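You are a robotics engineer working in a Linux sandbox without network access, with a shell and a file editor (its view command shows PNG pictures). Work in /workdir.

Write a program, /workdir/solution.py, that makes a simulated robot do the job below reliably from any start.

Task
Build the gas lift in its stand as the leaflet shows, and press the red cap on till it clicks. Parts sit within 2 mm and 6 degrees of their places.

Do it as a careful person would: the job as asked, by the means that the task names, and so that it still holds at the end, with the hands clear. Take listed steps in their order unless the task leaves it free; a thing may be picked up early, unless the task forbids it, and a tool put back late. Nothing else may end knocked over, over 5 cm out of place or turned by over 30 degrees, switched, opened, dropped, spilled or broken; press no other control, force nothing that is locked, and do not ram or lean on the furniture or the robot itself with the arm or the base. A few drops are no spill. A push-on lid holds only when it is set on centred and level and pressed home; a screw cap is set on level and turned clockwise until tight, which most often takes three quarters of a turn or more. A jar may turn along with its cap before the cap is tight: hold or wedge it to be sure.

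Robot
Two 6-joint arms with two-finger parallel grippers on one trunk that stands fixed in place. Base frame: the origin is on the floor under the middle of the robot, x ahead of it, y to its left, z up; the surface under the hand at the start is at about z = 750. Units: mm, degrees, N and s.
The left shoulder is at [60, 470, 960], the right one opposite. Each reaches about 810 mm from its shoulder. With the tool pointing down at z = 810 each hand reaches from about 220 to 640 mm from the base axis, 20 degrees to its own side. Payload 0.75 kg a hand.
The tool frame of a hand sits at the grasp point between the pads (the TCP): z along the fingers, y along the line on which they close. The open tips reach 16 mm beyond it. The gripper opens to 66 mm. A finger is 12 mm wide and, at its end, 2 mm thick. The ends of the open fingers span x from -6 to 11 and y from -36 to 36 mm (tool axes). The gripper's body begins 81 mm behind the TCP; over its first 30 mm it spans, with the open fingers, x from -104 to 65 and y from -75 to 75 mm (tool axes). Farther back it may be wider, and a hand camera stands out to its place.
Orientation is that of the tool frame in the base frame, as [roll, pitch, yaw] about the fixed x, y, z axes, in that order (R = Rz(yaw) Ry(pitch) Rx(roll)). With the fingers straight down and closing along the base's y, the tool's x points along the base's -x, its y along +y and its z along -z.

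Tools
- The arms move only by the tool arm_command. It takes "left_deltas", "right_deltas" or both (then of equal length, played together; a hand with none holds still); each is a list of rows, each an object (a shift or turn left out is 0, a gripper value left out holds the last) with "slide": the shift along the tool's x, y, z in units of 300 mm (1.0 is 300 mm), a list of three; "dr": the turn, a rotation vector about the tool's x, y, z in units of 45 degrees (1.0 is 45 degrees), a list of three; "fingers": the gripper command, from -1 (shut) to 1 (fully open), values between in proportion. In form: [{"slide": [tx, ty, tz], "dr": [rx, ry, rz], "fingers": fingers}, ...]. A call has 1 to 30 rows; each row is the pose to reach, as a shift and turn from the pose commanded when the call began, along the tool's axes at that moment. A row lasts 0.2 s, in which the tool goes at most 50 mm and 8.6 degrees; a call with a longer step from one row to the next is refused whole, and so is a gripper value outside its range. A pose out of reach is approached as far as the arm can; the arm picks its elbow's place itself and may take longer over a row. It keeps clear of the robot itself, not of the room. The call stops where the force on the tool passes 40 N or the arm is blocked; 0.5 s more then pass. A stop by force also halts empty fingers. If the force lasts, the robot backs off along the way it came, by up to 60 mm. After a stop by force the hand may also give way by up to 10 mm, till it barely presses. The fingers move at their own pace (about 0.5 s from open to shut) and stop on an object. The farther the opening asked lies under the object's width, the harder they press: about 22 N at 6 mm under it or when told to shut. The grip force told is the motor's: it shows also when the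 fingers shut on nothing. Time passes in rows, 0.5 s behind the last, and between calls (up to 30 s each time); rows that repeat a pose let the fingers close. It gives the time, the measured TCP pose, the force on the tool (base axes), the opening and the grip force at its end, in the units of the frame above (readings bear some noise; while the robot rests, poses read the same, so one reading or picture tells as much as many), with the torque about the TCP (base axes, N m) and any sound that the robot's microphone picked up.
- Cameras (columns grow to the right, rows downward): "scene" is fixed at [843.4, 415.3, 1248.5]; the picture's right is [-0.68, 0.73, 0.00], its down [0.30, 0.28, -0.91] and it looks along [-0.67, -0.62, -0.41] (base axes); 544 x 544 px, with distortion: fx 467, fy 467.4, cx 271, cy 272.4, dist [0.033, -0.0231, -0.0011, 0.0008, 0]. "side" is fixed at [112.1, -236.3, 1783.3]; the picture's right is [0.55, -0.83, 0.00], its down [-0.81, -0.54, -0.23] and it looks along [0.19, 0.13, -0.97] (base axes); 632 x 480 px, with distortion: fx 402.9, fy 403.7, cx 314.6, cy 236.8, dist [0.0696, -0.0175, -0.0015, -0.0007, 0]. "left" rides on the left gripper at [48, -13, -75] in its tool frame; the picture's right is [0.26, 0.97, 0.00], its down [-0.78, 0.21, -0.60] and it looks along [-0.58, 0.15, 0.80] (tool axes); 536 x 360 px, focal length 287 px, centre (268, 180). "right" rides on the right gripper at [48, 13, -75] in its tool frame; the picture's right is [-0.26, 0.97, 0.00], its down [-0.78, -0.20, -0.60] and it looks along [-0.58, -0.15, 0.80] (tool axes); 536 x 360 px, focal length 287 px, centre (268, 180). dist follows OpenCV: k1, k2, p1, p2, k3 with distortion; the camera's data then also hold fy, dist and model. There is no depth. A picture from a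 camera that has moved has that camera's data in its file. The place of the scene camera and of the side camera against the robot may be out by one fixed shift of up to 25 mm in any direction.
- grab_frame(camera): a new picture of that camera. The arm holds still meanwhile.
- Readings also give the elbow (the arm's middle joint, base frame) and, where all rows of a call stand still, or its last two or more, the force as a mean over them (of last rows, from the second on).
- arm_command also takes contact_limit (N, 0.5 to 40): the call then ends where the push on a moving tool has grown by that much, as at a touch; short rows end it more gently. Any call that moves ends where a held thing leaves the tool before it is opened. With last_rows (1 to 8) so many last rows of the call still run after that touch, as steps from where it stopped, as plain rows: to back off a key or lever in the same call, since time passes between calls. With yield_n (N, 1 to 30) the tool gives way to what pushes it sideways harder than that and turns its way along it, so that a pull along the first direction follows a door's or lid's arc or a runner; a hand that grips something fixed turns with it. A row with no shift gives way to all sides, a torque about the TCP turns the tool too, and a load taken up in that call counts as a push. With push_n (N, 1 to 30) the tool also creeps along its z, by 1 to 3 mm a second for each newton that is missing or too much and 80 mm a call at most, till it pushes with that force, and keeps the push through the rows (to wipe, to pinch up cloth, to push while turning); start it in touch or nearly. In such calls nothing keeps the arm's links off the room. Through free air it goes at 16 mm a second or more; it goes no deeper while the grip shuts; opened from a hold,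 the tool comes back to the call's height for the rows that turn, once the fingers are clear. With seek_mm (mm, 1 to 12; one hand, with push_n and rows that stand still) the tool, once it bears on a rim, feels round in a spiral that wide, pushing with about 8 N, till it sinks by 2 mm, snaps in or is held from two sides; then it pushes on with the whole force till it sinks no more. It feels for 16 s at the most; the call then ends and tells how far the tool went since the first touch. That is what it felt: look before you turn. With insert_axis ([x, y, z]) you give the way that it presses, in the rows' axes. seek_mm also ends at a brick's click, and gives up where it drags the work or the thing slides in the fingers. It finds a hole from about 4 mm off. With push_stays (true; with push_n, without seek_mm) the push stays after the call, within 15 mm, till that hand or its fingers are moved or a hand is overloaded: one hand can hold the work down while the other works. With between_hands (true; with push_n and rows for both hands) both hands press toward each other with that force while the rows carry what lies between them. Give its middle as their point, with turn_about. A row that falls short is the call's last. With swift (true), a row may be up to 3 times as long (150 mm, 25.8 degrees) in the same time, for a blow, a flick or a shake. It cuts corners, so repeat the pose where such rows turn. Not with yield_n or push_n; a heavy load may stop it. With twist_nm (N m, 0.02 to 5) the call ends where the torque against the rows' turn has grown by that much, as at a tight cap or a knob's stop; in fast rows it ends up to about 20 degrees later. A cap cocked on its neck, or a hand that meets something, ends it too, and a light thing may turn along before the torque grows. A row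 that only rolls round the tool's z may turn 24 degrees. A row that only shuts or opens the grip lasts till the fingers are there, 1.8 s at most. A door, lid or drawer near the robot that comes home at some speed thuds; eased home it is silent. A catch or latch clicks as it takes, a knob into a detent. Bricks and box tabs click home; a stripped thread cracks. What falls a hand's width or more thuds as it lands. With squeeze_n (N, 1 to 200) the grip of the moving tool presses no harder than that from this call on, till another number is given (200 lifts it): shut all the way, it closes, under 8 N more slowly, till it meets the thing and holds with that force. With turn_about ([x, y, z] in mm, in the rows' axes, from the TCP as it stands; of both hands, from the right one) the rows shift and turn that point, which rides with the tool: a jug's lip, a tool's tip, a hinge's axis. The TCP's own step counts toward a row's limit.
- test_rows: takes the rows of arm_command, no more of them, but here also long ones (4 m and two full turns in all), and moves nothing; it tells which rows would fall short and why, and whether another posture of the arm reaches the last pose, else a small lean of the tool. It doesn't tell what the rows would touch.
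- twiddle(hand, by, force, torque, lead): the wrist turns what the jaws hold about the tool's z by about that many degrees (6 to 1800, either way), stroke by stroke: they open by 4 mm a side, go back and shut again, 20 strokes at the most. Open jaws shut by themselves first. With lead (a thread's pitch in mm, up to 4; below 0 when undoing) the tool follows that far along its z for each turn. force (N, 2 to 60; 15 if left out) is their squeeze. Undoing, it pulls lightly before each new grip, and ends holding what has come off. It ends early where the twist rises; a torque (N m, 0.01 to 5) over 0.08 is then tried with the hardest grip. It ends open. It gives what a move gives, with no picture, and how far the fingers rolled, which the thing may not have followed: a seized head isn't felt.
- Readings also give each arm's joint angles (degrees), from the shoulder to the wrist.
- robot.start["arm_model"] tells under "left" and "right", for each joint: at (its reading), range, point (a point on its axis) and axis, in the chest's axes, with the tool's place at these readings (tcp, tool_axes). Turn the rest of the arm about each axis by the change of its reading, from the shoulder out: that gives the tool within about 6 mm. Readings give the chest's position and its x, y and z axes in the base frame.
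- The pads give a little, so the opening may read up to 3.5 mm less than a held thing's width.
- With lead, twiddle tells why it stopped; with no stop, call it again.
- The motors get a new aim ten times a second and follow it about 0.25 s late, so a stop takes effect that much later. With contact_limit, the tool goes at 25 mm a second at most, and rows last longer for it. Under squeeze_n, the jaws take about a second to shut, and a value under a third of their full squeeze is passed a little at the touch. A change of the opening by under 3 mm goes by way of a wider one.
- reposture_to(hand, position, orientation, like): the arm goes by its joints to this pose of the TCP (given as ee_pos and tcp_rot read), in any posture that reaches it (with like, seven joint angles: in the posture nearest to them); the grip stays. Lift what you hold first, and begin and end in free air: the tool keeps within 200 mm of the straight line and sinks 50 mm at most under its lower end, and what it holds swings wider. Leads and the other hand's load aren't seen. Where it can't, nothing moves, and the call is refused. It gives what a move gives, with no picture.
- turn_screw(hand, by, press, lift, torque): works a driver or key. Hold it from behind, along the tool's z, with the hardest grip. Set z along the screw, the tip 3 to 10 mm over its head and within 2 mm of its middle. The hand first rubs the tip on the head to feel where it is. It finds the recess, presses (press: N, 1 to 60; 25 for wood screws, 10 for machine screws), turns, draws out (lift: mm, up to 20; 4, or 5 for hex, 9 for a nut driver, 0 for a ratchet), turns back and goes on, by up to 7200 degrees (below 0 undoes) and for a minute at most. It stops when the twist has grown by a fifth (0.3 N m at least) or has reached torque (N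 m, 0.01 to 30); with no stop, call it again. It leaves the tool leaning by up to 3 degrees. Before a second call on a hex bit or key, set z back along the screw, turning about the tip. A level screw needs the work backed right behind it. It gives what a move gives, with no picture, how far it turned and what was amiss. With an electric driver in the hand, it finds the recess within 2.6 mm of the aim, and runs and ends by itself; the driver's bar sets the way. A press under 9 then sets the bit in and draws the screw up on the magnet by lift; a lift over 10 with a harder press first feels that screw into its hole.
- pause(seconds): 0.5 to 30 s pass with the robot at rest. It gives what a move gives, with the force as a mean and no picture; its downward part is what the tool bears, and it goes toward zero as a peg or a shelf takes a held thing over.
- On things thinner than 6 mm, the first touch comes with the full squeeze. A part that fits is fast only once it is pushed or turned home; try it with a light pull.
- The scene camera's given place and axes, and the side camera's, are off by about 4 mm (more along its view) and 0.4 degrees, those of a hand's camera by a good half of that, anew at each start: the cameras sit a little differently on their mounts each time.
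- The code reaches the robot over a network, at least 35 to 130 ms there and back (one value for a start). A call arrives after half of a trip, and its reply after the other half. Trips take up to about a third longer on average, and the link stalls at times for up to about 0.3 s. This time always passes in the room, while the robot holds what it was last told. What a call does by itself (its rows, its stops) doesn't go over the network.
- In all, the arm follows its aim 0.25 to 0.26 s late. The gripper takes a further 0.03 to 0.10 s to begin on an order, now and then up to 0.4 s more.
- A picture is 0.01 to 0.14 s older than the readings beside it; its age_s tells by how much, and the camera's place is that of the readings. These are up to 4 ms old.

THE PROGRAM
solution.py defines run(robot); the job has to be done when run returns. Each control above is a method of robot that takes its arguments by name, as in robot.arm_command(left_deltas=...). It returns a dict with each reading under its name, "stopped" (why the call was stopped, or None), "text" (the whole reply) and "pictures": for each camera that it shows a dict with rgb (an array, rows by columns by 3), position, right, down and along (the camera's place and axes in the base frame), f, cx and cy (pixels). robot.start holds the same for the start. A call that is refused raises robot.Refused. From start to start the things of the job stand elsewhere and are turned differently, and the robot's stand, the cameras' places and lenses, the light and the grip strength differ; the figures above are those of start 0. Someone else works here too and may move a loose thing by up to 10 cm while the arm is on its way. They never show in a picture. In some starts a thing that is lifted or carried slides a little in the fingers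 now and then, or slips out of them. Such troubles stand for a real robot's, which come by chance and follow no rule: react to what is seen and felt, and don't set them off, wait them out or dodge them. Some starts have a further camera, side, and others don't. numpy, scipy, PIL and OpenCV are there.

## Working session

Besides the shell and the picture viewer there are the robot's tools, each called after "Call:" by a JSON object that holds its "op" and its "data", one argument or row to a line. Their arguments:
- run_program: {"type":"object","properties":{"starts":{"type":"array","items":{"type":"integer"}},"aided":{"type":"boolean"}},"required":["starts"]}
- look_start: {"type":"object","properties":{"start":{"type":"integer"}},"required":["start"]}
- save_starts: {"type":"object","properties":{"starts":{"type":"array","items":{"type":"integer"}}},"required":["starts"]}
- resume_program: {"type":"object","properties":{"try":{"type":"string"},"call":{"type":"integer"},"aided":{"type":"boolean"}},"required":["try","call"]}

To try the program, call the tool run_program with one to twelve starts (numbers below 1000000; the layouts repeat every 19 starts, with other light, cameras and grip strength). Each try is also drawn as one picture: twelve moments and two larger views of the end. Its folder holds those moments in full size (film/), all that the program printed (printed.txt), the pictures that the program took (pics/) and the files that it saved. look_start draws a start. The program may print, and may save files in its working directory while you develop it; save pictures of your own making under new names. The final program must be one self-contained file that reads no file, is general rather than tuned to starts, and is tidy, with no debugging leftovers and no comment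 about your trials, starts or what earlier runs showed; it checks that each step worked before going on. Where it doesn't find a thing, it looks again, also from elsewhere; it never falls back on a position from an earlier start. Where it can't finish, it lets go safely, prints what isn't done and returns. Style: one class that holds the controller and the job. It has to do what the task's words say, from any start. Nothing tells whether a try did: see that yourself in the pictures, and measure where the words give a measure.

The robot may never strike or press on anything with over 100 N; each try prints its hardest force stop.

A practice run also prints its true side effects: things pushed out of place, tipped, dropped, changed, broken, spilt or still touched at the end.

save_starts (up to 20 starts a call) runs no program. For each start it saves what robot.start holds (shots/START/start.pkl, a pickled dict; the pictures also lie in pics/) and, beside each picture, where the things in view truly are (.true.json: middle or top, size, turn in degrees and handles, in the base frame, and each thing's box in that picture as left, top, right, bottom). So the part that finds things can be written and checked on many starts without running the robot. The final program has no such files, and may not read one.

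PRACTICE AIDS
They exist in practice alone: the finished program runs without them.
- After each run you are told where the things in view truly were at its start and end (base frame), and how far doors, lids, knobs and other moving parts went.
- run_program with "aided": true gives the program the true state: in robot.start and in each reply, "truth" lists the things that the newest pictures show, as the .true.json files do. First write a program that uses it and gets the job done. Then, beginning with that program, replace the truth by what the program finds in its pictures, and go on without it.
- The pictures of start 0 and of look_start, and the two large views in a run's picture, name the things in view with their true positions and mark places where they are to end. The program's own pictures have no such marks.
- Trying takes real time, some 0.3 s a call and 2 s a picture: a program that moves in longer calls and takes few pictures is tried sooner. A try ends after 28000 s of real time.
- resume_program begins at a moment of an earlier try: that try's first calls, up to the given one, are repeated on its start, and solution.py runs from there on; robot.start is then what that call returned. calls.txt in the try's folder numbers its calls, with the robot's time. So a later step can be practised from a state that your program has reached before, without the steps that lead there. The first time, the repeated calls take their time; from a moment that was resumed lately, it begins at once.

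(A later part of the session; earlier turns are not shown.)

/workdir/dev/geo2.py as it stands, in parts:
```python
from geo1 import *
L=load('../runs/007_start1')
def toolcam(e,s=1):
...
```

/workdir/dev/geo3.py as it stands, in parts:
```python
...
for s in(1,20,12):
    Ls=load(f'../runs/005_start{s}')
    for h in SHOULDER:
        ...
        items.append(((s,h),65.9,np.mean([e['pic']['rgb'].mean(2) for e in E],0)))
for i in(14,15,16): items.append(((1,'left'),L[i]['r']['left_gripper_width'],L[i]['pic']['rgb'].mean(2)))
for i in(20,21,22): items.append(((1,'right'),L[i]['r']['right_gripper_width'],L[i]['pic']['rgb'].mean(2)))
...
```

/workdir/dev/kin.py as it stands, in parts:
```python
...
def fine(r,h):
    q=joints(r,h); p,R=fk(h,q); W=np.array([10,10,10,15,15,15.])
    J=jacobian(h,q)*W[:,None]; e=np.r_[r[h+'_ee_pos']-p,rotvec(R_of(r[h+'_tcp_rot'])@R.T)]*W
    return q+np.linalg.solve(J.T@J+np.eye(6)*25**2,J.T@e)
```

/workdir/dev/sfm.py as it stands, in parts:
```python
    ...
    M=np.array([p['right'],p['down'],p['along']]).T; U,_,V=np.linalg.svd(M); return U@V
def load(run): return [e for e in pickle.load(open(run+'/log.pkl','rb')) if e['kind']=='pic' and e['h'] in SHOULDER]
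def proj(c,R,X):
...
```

View /workdir/my/a.png

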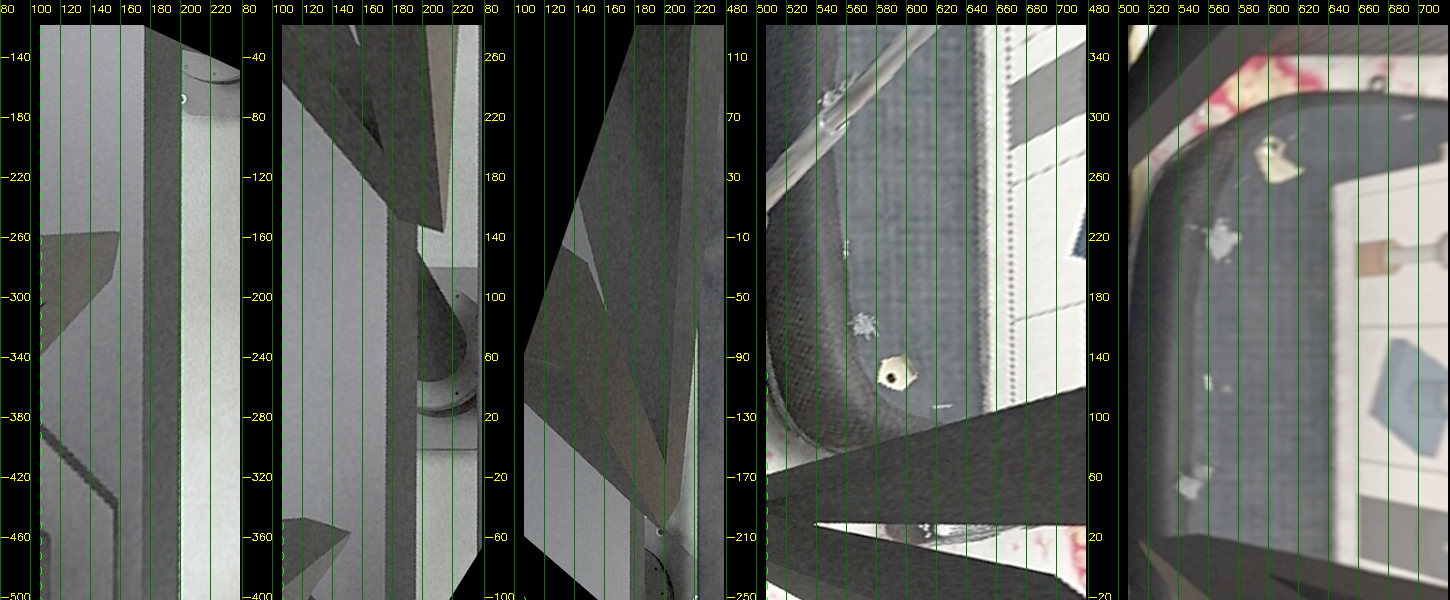

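```bash
mkdir -p /workdir/src; cd /workdir/src; cat > a_head.py <<'E'
"""Build the gas lift in its stand and press the red cap on.

The arms' readings are off by degrees, so each arm is calibrated on the spot: its hand camera
follows the edges of the stand and of the parts board, and a Kalman filter learns the arm's
errors from them. Parts are found by matching their outlines to the pictures, on the table and
again in the fingers. A planner picks hand and grasp, and sets a part down on the way where it
has to be turned upright or passed to the other hand. Units: mm, degrees, N.
"""
from types import SimpleNamespace

import cv2
import numpy as np
from scipy.spatial.transform import Rotation

inv, norm = np.linalg.inv, np.linalg.norm

# The robot.
HANDS = ("left", "right")
SIDE = {"left": 1.0, "right": -1.0}
UPPER_ARM, ELBOW_BEND, FOREARM, HAND_LENGTH = 305.85, 11.227, 300.0, 199.7
JOINT_MIN = np.array([-110.0, -60.0, 24.0, -168.0, 12.0, -168.0])
JOINT_MAX = np.array([110.0, 66.0, 160.0, 168.0, 120.0, 168.0])
PARKED = np.array([0.0, -15.0, 90.0, 0.0, 95.0, 0.0])
FRICTION = np.array([0.2, 0.6, 0.45, 0.15, 0.15, 0.35])  # degrees a joint trails its command
SAG = np.array([0.0, 0.135, 0.15, 0.4, 0.4, 0.0])  # degrees a joint gives per N m
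OPEN = 66.0
FINGERTIP = np.array([3.2, 0.0, 16.2])  # midway between the tips, in the tool frame
# Sections of a finger from its tip back: z, x from, x to, inner and outer y beyond the opening.
FINGER = np.array([[16.26, -1.65, 8.09, 0.0, 2.06], [-44.0, -23.43, 20.16, 6.05, 28.57],
                   [-58.0, -29.0, 32.0, 7.0, 36.0], [-72.0, -30.0, 24.0, 7.0, 40.0]])

# The filter's state: per arm the errors below (with their spread), then the landmarks' places.
ARM_SPREAD = np.concatenate([
    [1.5, 1.5, 1.5, 3.0, 3.0, 3.0], [0.25] * 12, [0.0, 0.06, 0.1, 0.3, 0.3, 0.0],
    [6.0, 6.0, 8.0, 0.8, 0.8, 0.1], [1.0] * 5,
    [0.5, 0.5, 0.5, 0.1, 0.1, 0.1], [2.0, 2.0, 3.0, 0.25, 0.25, 0.25]])
ZERO, SINE, COSINE, FLEX = slice(0, 6), slice(6, 12), slice(12, 18), slice(18, 24)
FOOT, LENGTHS, LOCAL, MOUNT = slice(24, 30), slice(30, 35), slice(35, 41), slice(41, 47)
STATE = {"left": np.arange(47), "right": np.arange(47, 94),
         "board": np.arange(94, 97), "stand": np.arange(97, 100)}

# The things. Round ones are stacks of (radius, bottom, top); bores are (radius, height, facing).
TABLE, PLATE = 750.0, 762.0
LANDMARKS = {"board": ("wood", (80.0, 135.0)), "stand": ("blue", (65.0, 65.0))}
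SOCKET = (40.0, 90.0)
PEGS = ((-45.0, 35.0), (-45.0, -30.0), (-45.0, -95.0))
PEG_SEAT = 770.0
BOARD_POSTS = ([(*SOCKET, 22.0, 20.0), (40.0, 0.0, 14.0, 11.0), (40.0, -90.0, 4.0, 10.0),
                (-45.0, 100.0, 6.0, 11.0)] + [(*peg, 8.0, 8.0) for peg in PEGS]
               + [(*peg, 4.0, 16.0) for peg in PEGS])  # x, y, radius, height
SHAPES = {
    "boss": dict(colour="blue", steps=[(25, 0, 30)], bores=[(14.35, 30, 1)]),
    "cylinder": dict(colour="steel", steps=[(14, 0, 110), (6, 110, 149), (4, 149, 177)], bores=[]),
    "buffer": dict(colour="orange", steps=[(13, 0, 16)], bores=[(6.35, 16, 1), (6.35, 0, -1)]),
    "washer": dict(colour="steel", steps=[(13, 0, 2)], bores=[(4.45, 2, 1), (4.45, 0, -1)]),
    "cage": dict(colour="steel", steps=[(13, 0, 5)], bores=[(4.45, 5, 1), (4.45, 0, -1)]),
    "tube": dict(colour="dark", steps=[(25, 0, 126)], bores=[(4.8, 126, 1), (15, 0, -1)]),
    "cap": dict(colour="red", steps=[(11, 0, 18)], bores=[(4.5, 0, -1)]),
}
# The leaflet's steps: name, shape and the height of the part's underside over the stand's plate.
LEAFLET = (("gas cylinder", "cylinder", 0.0), ("rubber buffer", "buffer", 110.0),
           ("lower washer", "washer", 149.0), ("ball cage", "cage", 151.0),
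           ("upper washer", "washer", 156.0), ("outer tube", "tube", 38.0),
           ("red cap", "cap", 164.0))


def shift(x=0.0, y=0.0, z=0.0):
    """A translation as a 4 x 4 pose; like all pose helpers it also works on arrays."""
    offset = np.stack(np.broadcast_arrays(x, y, z), -1)
    pose = np.broadcast_to(np.eye(4), offset.shape[:-1] + (4, 4)).copy()
    pose[..., :3, 3] = offset
    return pose


def at(point):
    return shift(*np.moveaxis(np.asarray(point, float), -1, 0))


def turn(axis, degrees):
    angle = np.radians(degrees)
    i, j = {"x": (1, 2), "y": (2, 0), "z": (0, 1)}[axis]
    pose = np.broadcast_to(np.eye(4), np.shape(angle) + (4, 4)).copy()
    pose[..., i, i] = pose[..., j, j] = np.cos(angle)
    pose[..., j, i], pose[..., i, j] = np.sin(angle), -np.sin(angle)
    return pose


def nudge(step):
    """The pose of a shift and a rotation vector, given as six numbers."""
    pose = at(step[..., :3])
    pose[..., :3, :3] = Rotation.from_rotvec(step[..., 3:], degrees=True).as_matrix()
    return pose


def rotation_vector(pose):
    return Rotation.from_matrix(pose[..., :3, :3]).as_rotvec(degrees=True)


def carried(pose, points):
    """Points (rows) of a frame, expressed in that frame's parent."""
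    return points @ np.swapaxes(pose[..., :3, :3], -1, -2) + pose[..., None, :3, 3]


def tilt_of(pose):
    return np.degrees(np.arccos(np.clip(pose[..., 2, 2], -1, 1)))


def grid(*ranges):
    """Every combination of the values, as one flat array per range."""
    return [axis.ravel() for axis in np.meshgrid(*ranges, indexing="ij")]


def arm_frames(hand, joints, lengths=np.zeros(5), foot=np.eye(4)):
    """Poses of shoulder, elbow, wrist and tool."""
    q, extra = np.moveaxis(joints, -1, 0), np.moveaxis(lengths, -1, 0)
    shoulder = shift(60, 470 * SIDE[hand], 960) @ foot @ turn("z", q[0])
    elbow = (shoulder @ turn("y", q[1] + ELBOW_BEND) @ shift(z=UPPER_ARM + extra[0])
             @ turn("y", q[2] - ELBOW_BEND - 90))
    wrist = elbow @ shift(FOREARM + extra[1]) @ turn("x", q[3])
    tool = (wrist @ turn("y", q[4] + 90) @ turn("z", q[5])
            @ shift(extra[2], extra[3], HAND_LENGTH + extra[4]))
    return shoulder, elbow, wrist, tool


def gravity_torques(hand, joints, load=0.0):
    """Rough torque (N m) that the links and a held load (kg) put on each joint."""
    shoulder, elbow, wrist, tool = arm_frames(hand, joints)
    masses = ((elbow, 1.0), (wrist, 0.95), (tool, 0.36 + load))
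    torques = np.zeros(np.shape(joints))
    for joint, frame, axis, first in ((1, shoulder, 1, 0), (2, elbow, 1, 1), (3, wrist, 0, 2),
                                      (4, wrist, 1, 2)):
        lever = sum(kg * (body[..., :2, 3] - frame[..., :2, 3]) for body, kg in masses[first:])
        torques[..., joint] = 0.00981 * (lever[..., 0] * frame[..., 1, axis]
                                         - lever[..., 1] * frame[..., 0, axis])
    return torques


def joint_errors(hand, joints, errors, load=0.0):
    angle = np.radians(joints)
    return (errors[..., ZERO] + errors[..., SINE] * np.sin(angle) + errors[..., COSINE]
            * np.cos(angle) + errors[..., FLEX] * gravity_torques(hand, joints, load))


def true_frames(hand, joints, errors, load=0.0):
    """Where the links truly are at these readings, given the arm's errors."""
    true_joints = joints + joint_errors(hand, joints, errors, load)
    *links, tool = arm_frames(hand, true_joints, errors[..., LENGTHS], nudge(errors[..., FOOT]))
    return (*links, tool @ nudge(errors[..., LOCAL]))


def solve_joints(hand, tool, errors):
    """The readings at which the tool truly has this pose, and whether the arm can take them."""
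    extra = errors[LENGTHS]
    upper, fore = UPPER_ARM + extra[0], FOREARM + extra[1]
    wrist = (inv(shift(60, 470 * SIDE[hand], 960) @ nudge(errors[FOOT])) @ tool
             @ inv(at(extra[2:] + (0, 0, HAND_LENGTH)) @ nudge(errors[LOCAL])))
    x, y, z = np.moveaxis(wrist[..., :3, 3], -1, 0)
    span = np.clip(norm(wrist[..., :3, 3], axis=-1), 20, upper + fore - 0.01)
    heading, rise = np.degrees(np.arctan2(y, x)), np.degrees(np.arctan2(z, np.hypot(x, y)))
    lean = 90 - ELBOW_BEND - rise - np.degrees(
        np.arccos((upper ** 2 + span ** 2 - fore ** 2) / (2 * upper * span)))
    dip = np.degrees(np.arccos((fore ** 2 + span ** 2 - upper ** 2) / (2 * fore * span))) - rise
    rest = turn("y", -dip) @ turn("z", -heading) @ wrist @ turn("y", -90)
    true_joints = np.stack([
        heading, lean, dip + 90 - lean,
        np.degrees(np.arctan2(rest[..., 1, 0], -rest[..., 2, 0])),
        np.degrees(np.arccos(np.clip(rest[..., 0, 0], -1, 1))),
        np.degrees(np.arctan2(rest[..., 0, 1], rest[..., 0, 2]))], -1)
    joints = true_joints - joint_errors(hand, true_joints - errors[ZERO], errors)
    return joints, np.all((joints > JOINT_MIN) & (joints < JOINT_MAX), -1)


def camera_mount(hand, errors):
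    """Pose of a hand's camera (x right, y down, z along) in its tool frame."""
    right = np.array([0.2562 * SIDE[hand], 0.9666, 0.0])
    along = np.array([-0.5767, 0.15286 * SIDE[hand], 0.80253])
    mount = shift(48.0, -12.7 * SIDE[hand], -75.0)
    mount[:3, :3] = np.column_stack([right, np.cross(along, right), along])
    return mount @ nudge(errors[..., MOUNT])


def box(pose, half_sizes, name="room"):
    return SimpleNamespace(inverse=inv(pose), half=np.array(half_sizes, float), name=name)


def drum(pose, radius, bottom, top, name):
    return box(pose @ shift(z=(bottom + top) / 2), (radius, (top - bottom) / 2), name)


def distance_to(solids, points):
    """Distance from each point to the nearest box or drum; negative inside."""
    flat = points.reshape(-1, 3).T
    nearest = np.full(flat.shape[1], np.inf)
    for solid in solids:
        local = solid.inverse[:3, :3] @ flat + solid.inverse[:3, 3:]
        if len(solid.half) == 2:
            local = np.stack([np.sqrt(local[0] ** 2 + local[1] ** 2), local[2]])
        beyond = np.abs(local) - solid.half[:, None]
        outside = np.sqrt((np.maximum(beyond, 0) ** 2).sum(0))
        nearest = np.minimum(nearest, outside + np.minimum(beyond.max(0), 0))
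    return nearest.reshape(points.shape[:-1])


def finger_corners(sections, opening, side):
    return np.array([(x, side * (opening / 2 + y), z)
                     for z, *rest in sections for x in rest[:2] for y in rest[2:]])


def colour_masks(rgb):
    red, green, blue = cv2.split(cv2.GaussianBlur(rgb, (0, 0), 1.0) + 4)
    high, low = np.maximum.reduce([red, green, blue]), np.minimum.reduce([red, green, blue])
    warmth = (green - blue) / np.maximum(red - blue, 1)
    vivid = (red > 50) & (blue < 0.6 * red) & (green < 0.7 * red)
    return {"blue": (blue > 1.2 * red + 8) & (green > red + 5),
            "wood": (red > 1.12 * blue + 12) & (red > 70) & (warmth > 0.45) & (warmth < 1.2) & ~vivid,
            "red": vivid & (warmth < 0.17) & (warmth > -0.2),
            "orange": vivid & (warmth > 0.17) & (warmth < 0.55) & (blue < 0.5 * red),
            "dark": (high < 130) & (high - low < 0.25 * high + 12),
            "steel": (high > 60) & (high - low < 0.3 * high)}


def round_outline(shape, eye, count):
    """Edge points of a round thing seen from eye (in its frame), with tangents and weights."""
    flat = np.maximum(np.hypot(eye[..., 0], eye[..., 1]), 1e-3)[..., None]
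    bearing, height = np.arctan2(eye[..., 1], eye[..., 0])[..., None], eye[..., 2:]
    points, tangents, weights = [], [], []

    def add(radius, angle, z, upright, weight):
        angle, z, weight = np.broadcast_arrays(bearing + angle, z, weight)
        cos, sin = np.cos(angle), np.sin(angle)
        points.append(np.stack([radius * cos, radius * sin, z], -1))
        tangents.append(np.stack([0 * z, 0 * z, 0 * z + 1] if upright else [-sin, cos, 0 * z], -1))
        weights.append(weight.astype(float))

    around = (np.arange(count) + 0.5) * 2 * np.pi / count
    for index, (radius, bottom, top) in enumerate(shape["steps"]):
        front = flat * np.cos(around) > radius
        if index == 0:
            add(radius, around, bottom, False, front | (height < bottom))
            add(radius, around, top, False, front | (height > top))
        marks = int(count * (top - bottom) / (6.3 * shape["steps"][0][0]))
        levels = bottom + (np.arange(marks) + 0.5) * (top - bottom) / max(marks, 1)
        for side in (-1, 1):
            add(radius, side * np.arccos(np.minimum(radius / flat, 1)), levels, True, flat > radius)
    for radius, z, facing in shape["bores"]:
        add(radius, around[::2], z, False, facing * (height - z) > 0.2 * flat)
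    return np.concatenate(points, -2), np.concatenate(tangents, -2), np.concatenate(weights, -1)


def plate_outline(half, eye):
    """Silhouette points of a 12 mm plate whose top is z = 0, with tangents."""
    points, tangents = [], []
    for quarter in range(4):
        outward, along = turn("z", 90 * quarter)[:3, :2].T
        reach, length = half[quarter % 2], half[1 - quarter % 2]
        marks = np.arange(4 - length, length - 3, 4.0)[:, None]
        drop = (0, 0, TABLE - PLATE if eye @ outward > reach else 0)
        points.append(reach * outward + marks * along + drop)
        tangents.append(0 * marks + along)
    return np.concatenate(points), np.concatenate(tangents)


def finger_outline(opening):
    """Silhouette points of the open fingers in the tool frame, with tangents."""
    points, tangents = [], []
    for side in (-1, 1):
        corner = finger_corners(FINGER[:2], opening, side)
        for start, end, count in ((4, 0, 24), (0, 2, 6), (3, 7, 24)):
            along = corner[end] - corner[start]
            points.append(corner[start] + np.linspace(0.15, 0.85, count)[:, None] * along)
            tangents.append(np.tile(side * along / norm(along), (count, 1)))
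    return np.concatenate(points), np.concatenate(tangents)


E
cat > c_vision.py <<'E'
    # ---------------------------------------------------------------- pictures

    def look(self, hand):
        """Take a picture with a hand's camera and correct that arm's model by it."""
        picture = self.robot.grab_frame(camera=hand)["pictures"][hand]
        view = self.make_view(hand, picture)
        self.calibrate(view)
        return view

    def make_view(self, hand, picture):
        rgb = np.asarray(picture["rgb"], np.float32)
        grain = np.abs(rgb - cv2.GaussianBlur(rgb, (0, 0), 1.5)).mean(2)[:90]
        view = SimpleNamespace(
            hand=hand, rgb=cv2.GaussianBlur(rgb, (0, 0), 0.6), colours=colour_masks(rgb),
            noise=0.6 + np.median(grain), focal=picture["f"], edge_maps={},
            centre=np.array([picture["cx"], picture["cy"]]) - 0.5, joints=self.joints[hand].copy(),
            opening=self.opening(hand), load=self.load(hand), anchored=False)
        self.place_view(view)
        return view

    def place_view(self, view):
        """Give a view its pose and its finger mask from the present calibration."""
        errors = self.errors(view.hand)
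        view.tool = true_frames(view.hand, view.joints, errors, view.load)[3]
        view.camera = view.tool @ camera_mount(view.hand, errors)
        hidden = np.zeros(view.rgb.shape[:2], np.uint8)
        for side, first in zip(*grid((-1, 1), range(3))):
            corners = finger_corners(FINGER[first:first + 2], view.opening, side)
            pixels = self.pixels(view, carried(inv(view.camera) @ view.tool, corners))
            cv2.fillConvexPoly(hidden, cv2.convexHull(pixels.round().astype(np.int32)), 1)
        rim = 7 if view.hand in self.mounted else 25
        view.free = cv2.dilate(hidden, np.ones((rim, rim), np.uint8)) == 0
        view.free[:3] = view.free[-3:] = view.free[:, :3] = view.free[:, -3:] = False

    @staticmethod
    def pixels(view, points):
        """Where points given in the camera's frame fall in its picture."""
        depth = np.maximum(points[..., 2:], 1.0)
        return np.clip(view.focal * points[..., :2] / depth + view.centre, -9000, 9000)

    def project(self, view, pose, points, tangents):
        """Pixels and unit normals of edge points of a thing posed in the camera's frame."""
        pixels = self.pixels(view, carried(pose, points))
        along = self.pixels(view, carried(pose, points + 0.2 * tangents)) - pixels
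        return pixels, along[..., ::-1] * (-1, 1) / (norm(along, axis=-1, keepdims=True) + 1e-9)

    @staticmethod
    def cells(view, pixels):
        """Row and column indices of pixels, clamped to the picture's (never free) border."""
        rows, columns = view.free.shape
        return (np.clip(pixels[..., 1] + 0.5, 0, rows - 1).astype(int),
                np.clip(pixels[..., 0] + 0.5, 0, columns - 1).astype(int))

    def in_sight(self, view, points, solids):
        """Which points (base frame) neither fingers nor solids hide in a view."""
        seen = view.free[self.cells(view, self.pixels(view, carried(inv(view.camera), points)))]
        rays = view.camera[:3, 3] - points[seen]
        along = np.linspace(0.08, 0.95, 30)[:, None, None] ** 2
        seen[seen] = distance_to(solids, points[seen] + along * rays).min(0) > -0.3
        return seen

    @staticmethod
    def profiles(image, pixels, normals, offsets):
        """An image's values along the normals, averaged a little along the edge."""
        lines = pixels[:, None] + offsets[:, None] * normals[:, None]
        along = normals[:, None, ::-1] * (-1, 1)
        return sum(cv2.remap(image, (lines + side * along).astype(np.float32), None,
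                             cv2.INTER_LINEAR, borderMode=cv2.BORDER_REPLICATE)
                   for side in (-1.5, 0, 1.5)) / 3

    def colour_edges(self, view, colour, pixels, normals, reach):
        """Along each outward normal: how far off the colour ends, and whether it does."""
        offsets = np.arange(-reach - 3, reach + 4.0)
        evidence = ((view.colours[colour] - 0.5) * view.free).astype(np.float32)
        sums = np.cumsum(self.profiles(evidence, pixels, normals, offsets), 1)
        best, rows = sums[:, 3:-3].argmax(1) + 3, np.arange(len(pixels))
        step = 2 * sums[rows, best] - sums[rows, best - 3] - sums[rows, best + 3]
        return offsets[best] + 0.5, (step > 2.0).astype(float)

    def sharp_edges(self, view, pixels, normals, reach):
        """Along each normal: how far off the best edge lies, and how clear it is (0 to 1)."""
        offsets = np.arange(-reach - 1.5, reach + 1.6, 0.5)
        values = self.profiles(view.rgb, pixels, normals, offsets)
        slope, offsets = norm(values[:, 4:] - values[:, :-4], axis=-1), offsets[3:-3]
        before, here, after = slope[:, :-2], slope[:, 1:-1], slope[:, 2:]
        merit = here * ((here >= before) & (here >= after)) / (1 + (offsets / reach) ** 2)
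        best = (np.arange(len(pixels)), merit.argmax(1))
        bend = np.maximum(2 * here[best] - before[best] - after[best], 1e-6)
        fraction = np.clip((after[best] - before[best]) / (2 * bend), -0.5, 0.5)
        clear = np.clip(here[best] / view.noise / 3 - 0.5, 0, 1) * (merit[best] > 0)
        return offsets[best[1]] + 0.5 * fraction, clear

    # ---------------------------------------------------------------- calibration

    def errors(self, hand):
        return self.state[STATE[hand]]

    def landmark(self, name, state=None):
        """Pose of the middle of the top of the board's or the stand's plate."""
        x, y, yaw = np.moveaxis((self.state if state is None else state)[..., STATE[name]], -1, 0)
        return shift(x, y, PLATE) @ turn("z", yaw)

    def seen_from(self, view, name, state):
        """Pose of a landmark, or of the fingers, in a view's camera frame for filter states."""
        errors = state[..., STATE[view.hand]]
        mount = camera_mount(view.hand, errors)
        if name == "fingers":
            return inv(mount)
        tool = true_frames(view.hand, view.joints, errors, view.load)[3]
        return inv(tool @ mount) @ self.landmark(name, state)

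    def fade_local_error(self, hand, joints):
        """What a picture told beyond the arm's model holds only near the posture it was taken in."""
        keep = np.exp(-norm(joints - self.faded_at[hand]) / 25)
        local = STATE[hand][LOCAL]
        self.state[local] *= keep
        self.covariance[local] *= keep
        self.covariance[:, local] *= keep
        self.covariance[local, local] += (1 - keep ** 2) * ARM_SPREAD[LOCAL] ** 2
        self.faded_at[hand] = joints.copy()

    def calibrate(self, view):
        """Update the filter with the edges of board and stand in a view."""
        self.fade_local_error(view.hand, view.joints)
        solids = self.solids(held=True)
        for name in sorted(self.found, key=lambda name: (name == "stand") != (view.hand == "left")):
            self.place_view(view)
            colour, half = LANDMARKS[name]
            pose = self.landmark(name)
            eye = (inv(pose) @ view.camera)[:3, 3]
            points, tangents = plate_outline(half, eye)
            outer = len(points)
            if name == "stand":
                rims, turns, weights = round_outline(SHAPES["boss"], eye, 40)
                top = (weights > 0) & (rims[:, 2] == 30)
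                points, tangents = np.vstack([points, rims[top]]), np.vstack([tangents, turns[top]])
            seen = self.in_sight(view, carried(pose, points), solids)
            if seen.sum() >= 12:
                view.anchored |= self.update_filter(view, name, points[seen], tangents[seen],
                                                    colour, np.flatnonzero(seen) < outer)
        self.place_view(view)

    def calibrate_mount(self, views):
        """Find how the camera sits on the hand from the fingers, sharp in the mean of all views."""
        hand = views[0].hand
        mean = SimpleNamespace(**vars(views[0]))
        mean.rgb = np.mean([view.rgb for view in views], 0)
        points, tangents = finger_outline(mean.opening)
        if self.update_filter(mean, "fingers", points, tangents):
            self.mounted.add(hand)

    def update_filter(self, view, name, points, tangents, colour=None, outer=None):
        """Iterated Kalman update with one thing's edges; refused where too few of them match."""
        used = np.concatenate([STATE[view.hand], STATE.get(name, [])]).astype(int)
        probes = np.vstack([np.zeros(len(self.state)), 0.01 * np.eye(len(self.state))[used]])
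        prior, state, reach = self.covariance[np.ix_(used, used)], self.state, None
        for round_ in range(12):
            poses = self.seen_from(view, name, state + probes)
            pixels, normals = self.project(view, poses[0], points, tangents)
            moved = self.pixels(view, carried(poses[1:], points)) - pixels
            slopes = 100 * (moved * normals).sum(-1).T
            if reach is None:
                doubt = np.sqrt(((slopes @ prior) * slopes).sum(1)).max()
                if doubt > 8 and colour and outer.sum() < 70:
                    return False
                reach = int(np.clip(3 * doubt, 6, 70 if colour else 18))
            if colour and reach > 6:
                gaps, clear = self.colour_edges(view, colour, pixels, normals, reach)
                clear *= outer
            else:
                gaps, clear = self.sharp_edges(view, pixels, normals, max(reach, 3))
            wanted, misfit = gaps + slopes @ (state - self.state)[used], gaps
            for width in (0.5 * reach, 0.25 * reach, 0.12 * reach):
                weights = clear / (1 + (misfit / max(width, 0.7)) ** 2) ** 2
                weights = np.diag(weights / max(1, 0.3 * reach) ** 2)
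                if colour:  # glare makes a bright plate look larger all round
                    glare = weights @ outer
                    weights -= np.outer(glare, glare) / (glare @ outer + 0.3 ** -2)
                information = slopes.T @ weights @ slopes
                gain = self.covariance[:, used] @ inv(np.eye(len(used)) + information @ prior)
                state = self.state + gain @ slopes.T @ weights @ wanted
                misfit = wanted - slopes @ (state - self.state)[used]
            if reach <= 2:
                break
            reach = int(reach * 0.65)
        matched = np.mean((np.abs(misfit) < 1.2) & (clear > 0.5))
        if matched < 0.55:
            return False
        self.state = state
        self.covariance = self.covariance - gain @ information @ self.covariance[used]
        self.covariance = (self.covariance + self.covariance.T) / 2
        return True

    def find_landmark(self, name, views):
        """Match the plate's rectangle to its colour on a map of the table made from the views."""
        colour, half = LANDMARKS[name]
        xs, ys = np.arange(100, 660, 5.0), np.arange(-560, 560, 5.0)
        points = np.column_stack(grid(xs, ys, [PLATE]))
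        votes, counts = np.zeros(len(points)), np.full(len(points), 0.5)
        for view in views:
            cells = self.cells(view, self.pixels(view, carried(inv(view.camera), points)))
            votes += view.free[cells] * (2 * view.colours[colour][cells] - 1)
            counts += view.free[cells]
        evidence = (votes / counts).reshape(len(xs), len(ys))
        patch = np.column_stack(grid(np.arange(-190, 191, 5.0), np.arange(-190, 191, 5.0), [0]))
        best = (0.0,)
        for yaw in np.arange(-45, 45, 3):
            beyond = (np.abs(carried(turn("z", -yaw), patch)[:, :2]) - half).max(1)
            inside, around = beyond < 0, (beyond > 0) & (beyond < 25)
            kernel = (inside / inside.sum() - around / around.sum()).reshape(77, 77) / 2
            match = cv2.filter2D(evidence, -1, kernel, borderType=cv2.BORDER_CONSTANT)
            best = max(best, (match.max(), *points[match.argmax(), :2], yaw))
        if best[0] > 0.4:
            self.state[STATE[name]] = best[1:]
            self.found.add(name)

E
cat > /workdir/dev/cal_test.py <<'E'
import sys,pickle,time
src=open('/workdir/src/a_head.py').read()+'class G:\n'+open('/workdir/src/c_vision.py').read()
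for a in sys.argv[2:]:
    o,n=a.split('=>'); assert o in src; src=src.replace(o,n)
exec(src)
import kin
np.set_printoptions(suppress=True,precision=2,linewidth=200)
def load(run): return [e for e in pickle.load(open(run+'/log.pkl','rb')) if e['kind']=='pic' and e['h'] in HANDS]
g=G(); g.state=np.zeros(100); g.covariance=np.diag(np.r_[ARM_SPREAD,ARM_SPREAD,[30,30,8]*2]**2); g.found=set(); g.mounted=set(); g.joints={}; g.faded_at={h:PARKED for h in HANDS}
g.load=lambda h:0; g.solids=lambda held:[]
def mk(e):
    h=e['h']; g.joints[h]=kin.fine(e['r'],h); g.opening=lambda h:e['r'][h+'_gripper_width']; return g.make_view(h,e['pic'])
s=int(sys.argv[1]); L=load(f'../runs/005_start{s}'); S=pickle.load(open(f'../runs/005_start{s}/sfm.pkl','rb'))
idx=[0,1,2,3,4,5,6,25,36,37,38,39,40,41,42,60]
V=[mk(L[i]) for i in idx]
for n in LANDMARKS: g.find_landmark(n,V)
print(g.state[94:])
t=time.time()
for k in range(2):
    for v in V:
        if not v.anchored: g.calibrate(v)
    print([int(v.anchored) for v in V],g.state[94:],time.time()-t)
for h in HANDS: g.calibrate_mount([v for v in V if v.hand==h]); print(h,g.mounted,camera_mount(h,g.errors(h))[:3,3])
rest=[e for i,e in enumerate(L) if i not in idx]
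for name,E in((('close',load('../runs/007_start1')),) if s==1 else())+(('far',rest),):
    out=[]
    for e in E:
        g.fade_local_error(e['h'],kin.fine(e['r'],e['h'])); v=mk(e); T=v.tool; g.calibrate(v); d=np.r_[(v.tool-T)[:3,3],rotation_vector(v.tool@inv(T))]
        if v.anchored: out.append(d)
        if name=='close' and len(sys.argv)==2 and v.opening>60: print(e['h'][0],T[:3,3].round(),v.anchored,d)
    print(name,len(out),len(E),np.sqrt(np.mean(np.square(out),0)))
print(g.state[94:])
if len(sys.argv)==2:
  for h in HANDS: print(*[g.errors(h)[k] for k in(ZERO,SINE,COSINE,FLEX,FOOT,LENGTHS)])
E
cd /workdir/dev; python3 cal_test.py 1;  python3 cal_test.py 20; python3 cal_test.py 12
```

```text
[ 385. -125.    0.  425.  185.    0.]
[1, 1, 1, 1, 1, 1, 1, 1, 1, 1, 1, 1, 1, 1, 1, 1] [ 408.89 -144.29    0.    440.53  174.81   -6.13] 0.3926737308502197
[1, 1, 1, 1, 1, 1, 1, 1, 1, 1, 1, 1, 1, 1, 1, 1] [ 408.89 -144.29    0.    440.53  174.81   -6.13] 0.39287447929382324
left {'left'} [ 48.4  -12.37 -74.95]
right {'left', 'right'} [ 47.71  10.38 -76.79]
l [435. 176. 901.] True [-0.3  -1.5  -0.31  0.15 -0.12  0.03]
l [438. 171. 834.] True [ 0.13 -0.15 -0.49  0.15  0.05  0.07]
l [440. 170. 820.] True [ 0.41  0.43 -0.37 -0.06 -0.06  0.01]
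l [438. 173. 817.] True [-0.21 -1.1  -0.63  0.09 -0.16  0.05]
l [428. 188. 819.] True [ 0.52 -0.35  0.22 -0.01 -0.15 -0.04]
l [329. 115. 780.] True [-0.78  0.71 -0.56  0.09 -0.03  0.12]
l [327. 117. 788.] True [-0.05  0.26  0.05  0.05 -0.03  0.  ]
l [311. -21. 785.] True [-0.73 -0.13 -0.06  0.03 -0.02 -0.04]
l [431. -30. 968.] True [-0.25  0.01 -0.11  0.01  0.04 -0.01]
l [431. -32. 943.] False [ 0.  0.  0. -0.  0.  0.]
l [419. -13. 924.] True [-0.59 -0.63  0.85 -0.21 -0.04 -0.06]
l [411.  -4. 887.] True [ 0.39 -0.04  0.17  0.04 -0.01  0.01]
l [406.   3. 812.] True [ 0.13  0.19  0.28 -0.01 -0.04 -0.  ]
l [567. 102. 980.] False [ 0.  0.  0.  0. -0. -0.]
r [ 358. -342.  960.] True [ 1.38 -0.47 -0.34 -0.2  -0.04 -0.12]
r [ 360. -338.  899.] True [ 0.   -0.75  0.02 -0.11 -0.03 -0.04]
r [ 345. -177.  957.] True [ 0.06  0.09 -0.02 -0.03  0.02  0.01]
r [ 360. -172.  796.] True [ 1.2   0.6   1.26  0.22 -0.11  0.01]
r [ 358. -175.  793.] True [-0.33 -1.    0.53 -0.07  0.05 -0.08]
r [ 360. -174.  789.] True [-0.61  0.5  -0.33  0.11  0.11 -0.01]
r [ 352. -128.  798.] True [ 0.02 -0.14  0.12 -0.01  0.02 -0.02]
r [ 375. -139.  993.] False [ 0.  0.  0. -0. -0. -0.]
r [ 374. -139.  993.] False [ 0.  0.  0. -0.  0.  0.]
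r [ 374. -140.  993.] False [ 0.  0.  0.  0. -0. -0.]
r [ 374. -140.  993.] False [0. 0. 0. 0. 0. 0.]
r [ 374. -140.  993.] False [ 0.  0.  0. -0.  0. -0.]
r [ 300. -209. 1044.] True [ 0.45 -0.13 -0.05  0.02 -0.07  0.03]
r [ 254. -306. 1048.] True [ 0.21  0.08  0.2   0.08 -0.04 -0.03]
r [ 254. -109.  996.] True [-1.04 -0.96  0.47 -0.05  0.03 -0.02]
close 26 37 [0.54 0.57 0.42 0.1  0.07 0.05]
far 56 56 [0.44 0.36 0.35 0.11 0.11 0.07]
[ 406.89 -143.69    0.15  437.93  175.24   -6.04]
[-0.36  0.88 -1.07  0.95 -1.95 -0.26] [-0.03 -0.01  0.12  0.09  0.35  0.14] [ 0.11  0.06 -0.21 -0.12 -0.02 -0.01] [ 0.   -0.04 -0.09 -0.11  0.42  0.  ] [-1.25  4.35  3.86 -0.07  0.88 -0.  ] [-0.87  0.07 -0.04  0.35  0.47]
[ 1.75 -0.38 -0.35 -4.98 -1.39 -2.25] [ 0.16 -0.07 -0.03 -0.07  0.02 -0.05] [-0.01  0.12 -0.18  0.04 -0.09 -0.  ] [ 0.    0.01 -0.02 -0.24 -0.28  0.  ] [-0.14 -3.2  -0.66 -0.45  0.29  0.01] [ 0.79  0.31  0.51 -0.52  0.1 ]
[ 390. -120.    0.  430.  185.    0.]
[1, 1, 1, 1, 1, 1, 1, 1, 1, 1, 1, 1, 1, 1, 1, 1] [ 411.   -146.36    0.25  441.38  173.7    -5.89] 0.5289971828460693
[1, 1, 1, 1, 1, 1, 1, 1, 1, 1, 1, 1, 1, 1, 1, 1] [ 411.   -146.36    0.25  441.38  173.7    -5.89] 0.5292980670928955
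left {'left'} [ 50.24 -14.86 -76.21]
right {'left', 'right'} [ 50.83  14.25 -79.49]
far 56 56 [0.47 0.44 0.4  0.13 0.12 0.09]
[ 408.72 -142.69   -0.03  440.84  176.89   -6.23]
[ 0.06  0.66 -1.04  1.03 -1.96  0.37] [-0.22 -0.09  0.13 -0.08  0.    0.09] [-0.17  0.04 -0.17 -0.13 -0.02 -0.09] [ 0.   -0.05 -0.08 -0.12  0.27  0.  ] [-0.93  4.03  7.61  0.13  1.45  0.  ] [-1.   -0.85 -0.15  1.22  1.32]
[ 1.74  0.84 -1.09 -4.96 -1.35 -2.16] [-0.03 -0.14  0.18 -0.04 -0.08 -0.05] [ 0.04  0.1  -0.13  0.06 -0.17 -0.01] [ 0.   -0.02  0.05  0.02 -0.25  0.  ] [-0.25 -2.79 -1.85  0.02 -0.32  0.01] [ 0.74  0.51  0.35 -0.06 -0.82]
[445. -35.   0. 440. 240. -45.]
[1, 1, 1, 1, 1, 1, 1, 1, 1, 1, 1, 1, 1, 1, 1, 1] [453.58 -44.34   0.31 443.47 234.49 -43.34] 0.5605366230010986
[1, 1, 1, 1, 1, 1, 1, 1, 1, 1, 1, 1, 1, 1, 1, 1] [453.58 -44.34   0.31 443.47 234.49 -43.34] 0.5608539581298828
left {'left'} [ 48.62 -12.82 -75.77]
right {'right', 'left'} [ 47.14  13.75 -72.97]
far 56 56 [0.41 0.3  0.25 0.06 0.07 0.08]
[453.39 -42.33   0.27 443.8  236.68 -43.38]
[ 0.1   0.69 -1.05  0.07 -0.44 -1.22] [-0.04 -0.16  0.11 -0.   -0.18  0.04] [ 0.01  0.01 -0.1   0.    0.02  0.01] [ 0.   -0.04  0.   -0.14  0.03  0.  ] [-1.09  4.98  8.26 -0.38  1.49  0.  ] [-0.15 -0.11 -0.25  0.13  0.49]
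[ 0.59  1.08 -0.53 -1.12 -0.45  0.04] [ 0.09 -0.05  0.08  0.15 -0.02 -0.03] [-0.07  0.14 -0.17 -0.03 -0.08 -0.01] [ 0.    0.    0.01 -0.06 -0.15  0.  ] [ 0.59 -4.54  2.45 -0.27 -0.77  0.  ] [ 1.52  0.15  0.95  0.43 -0.76]
```

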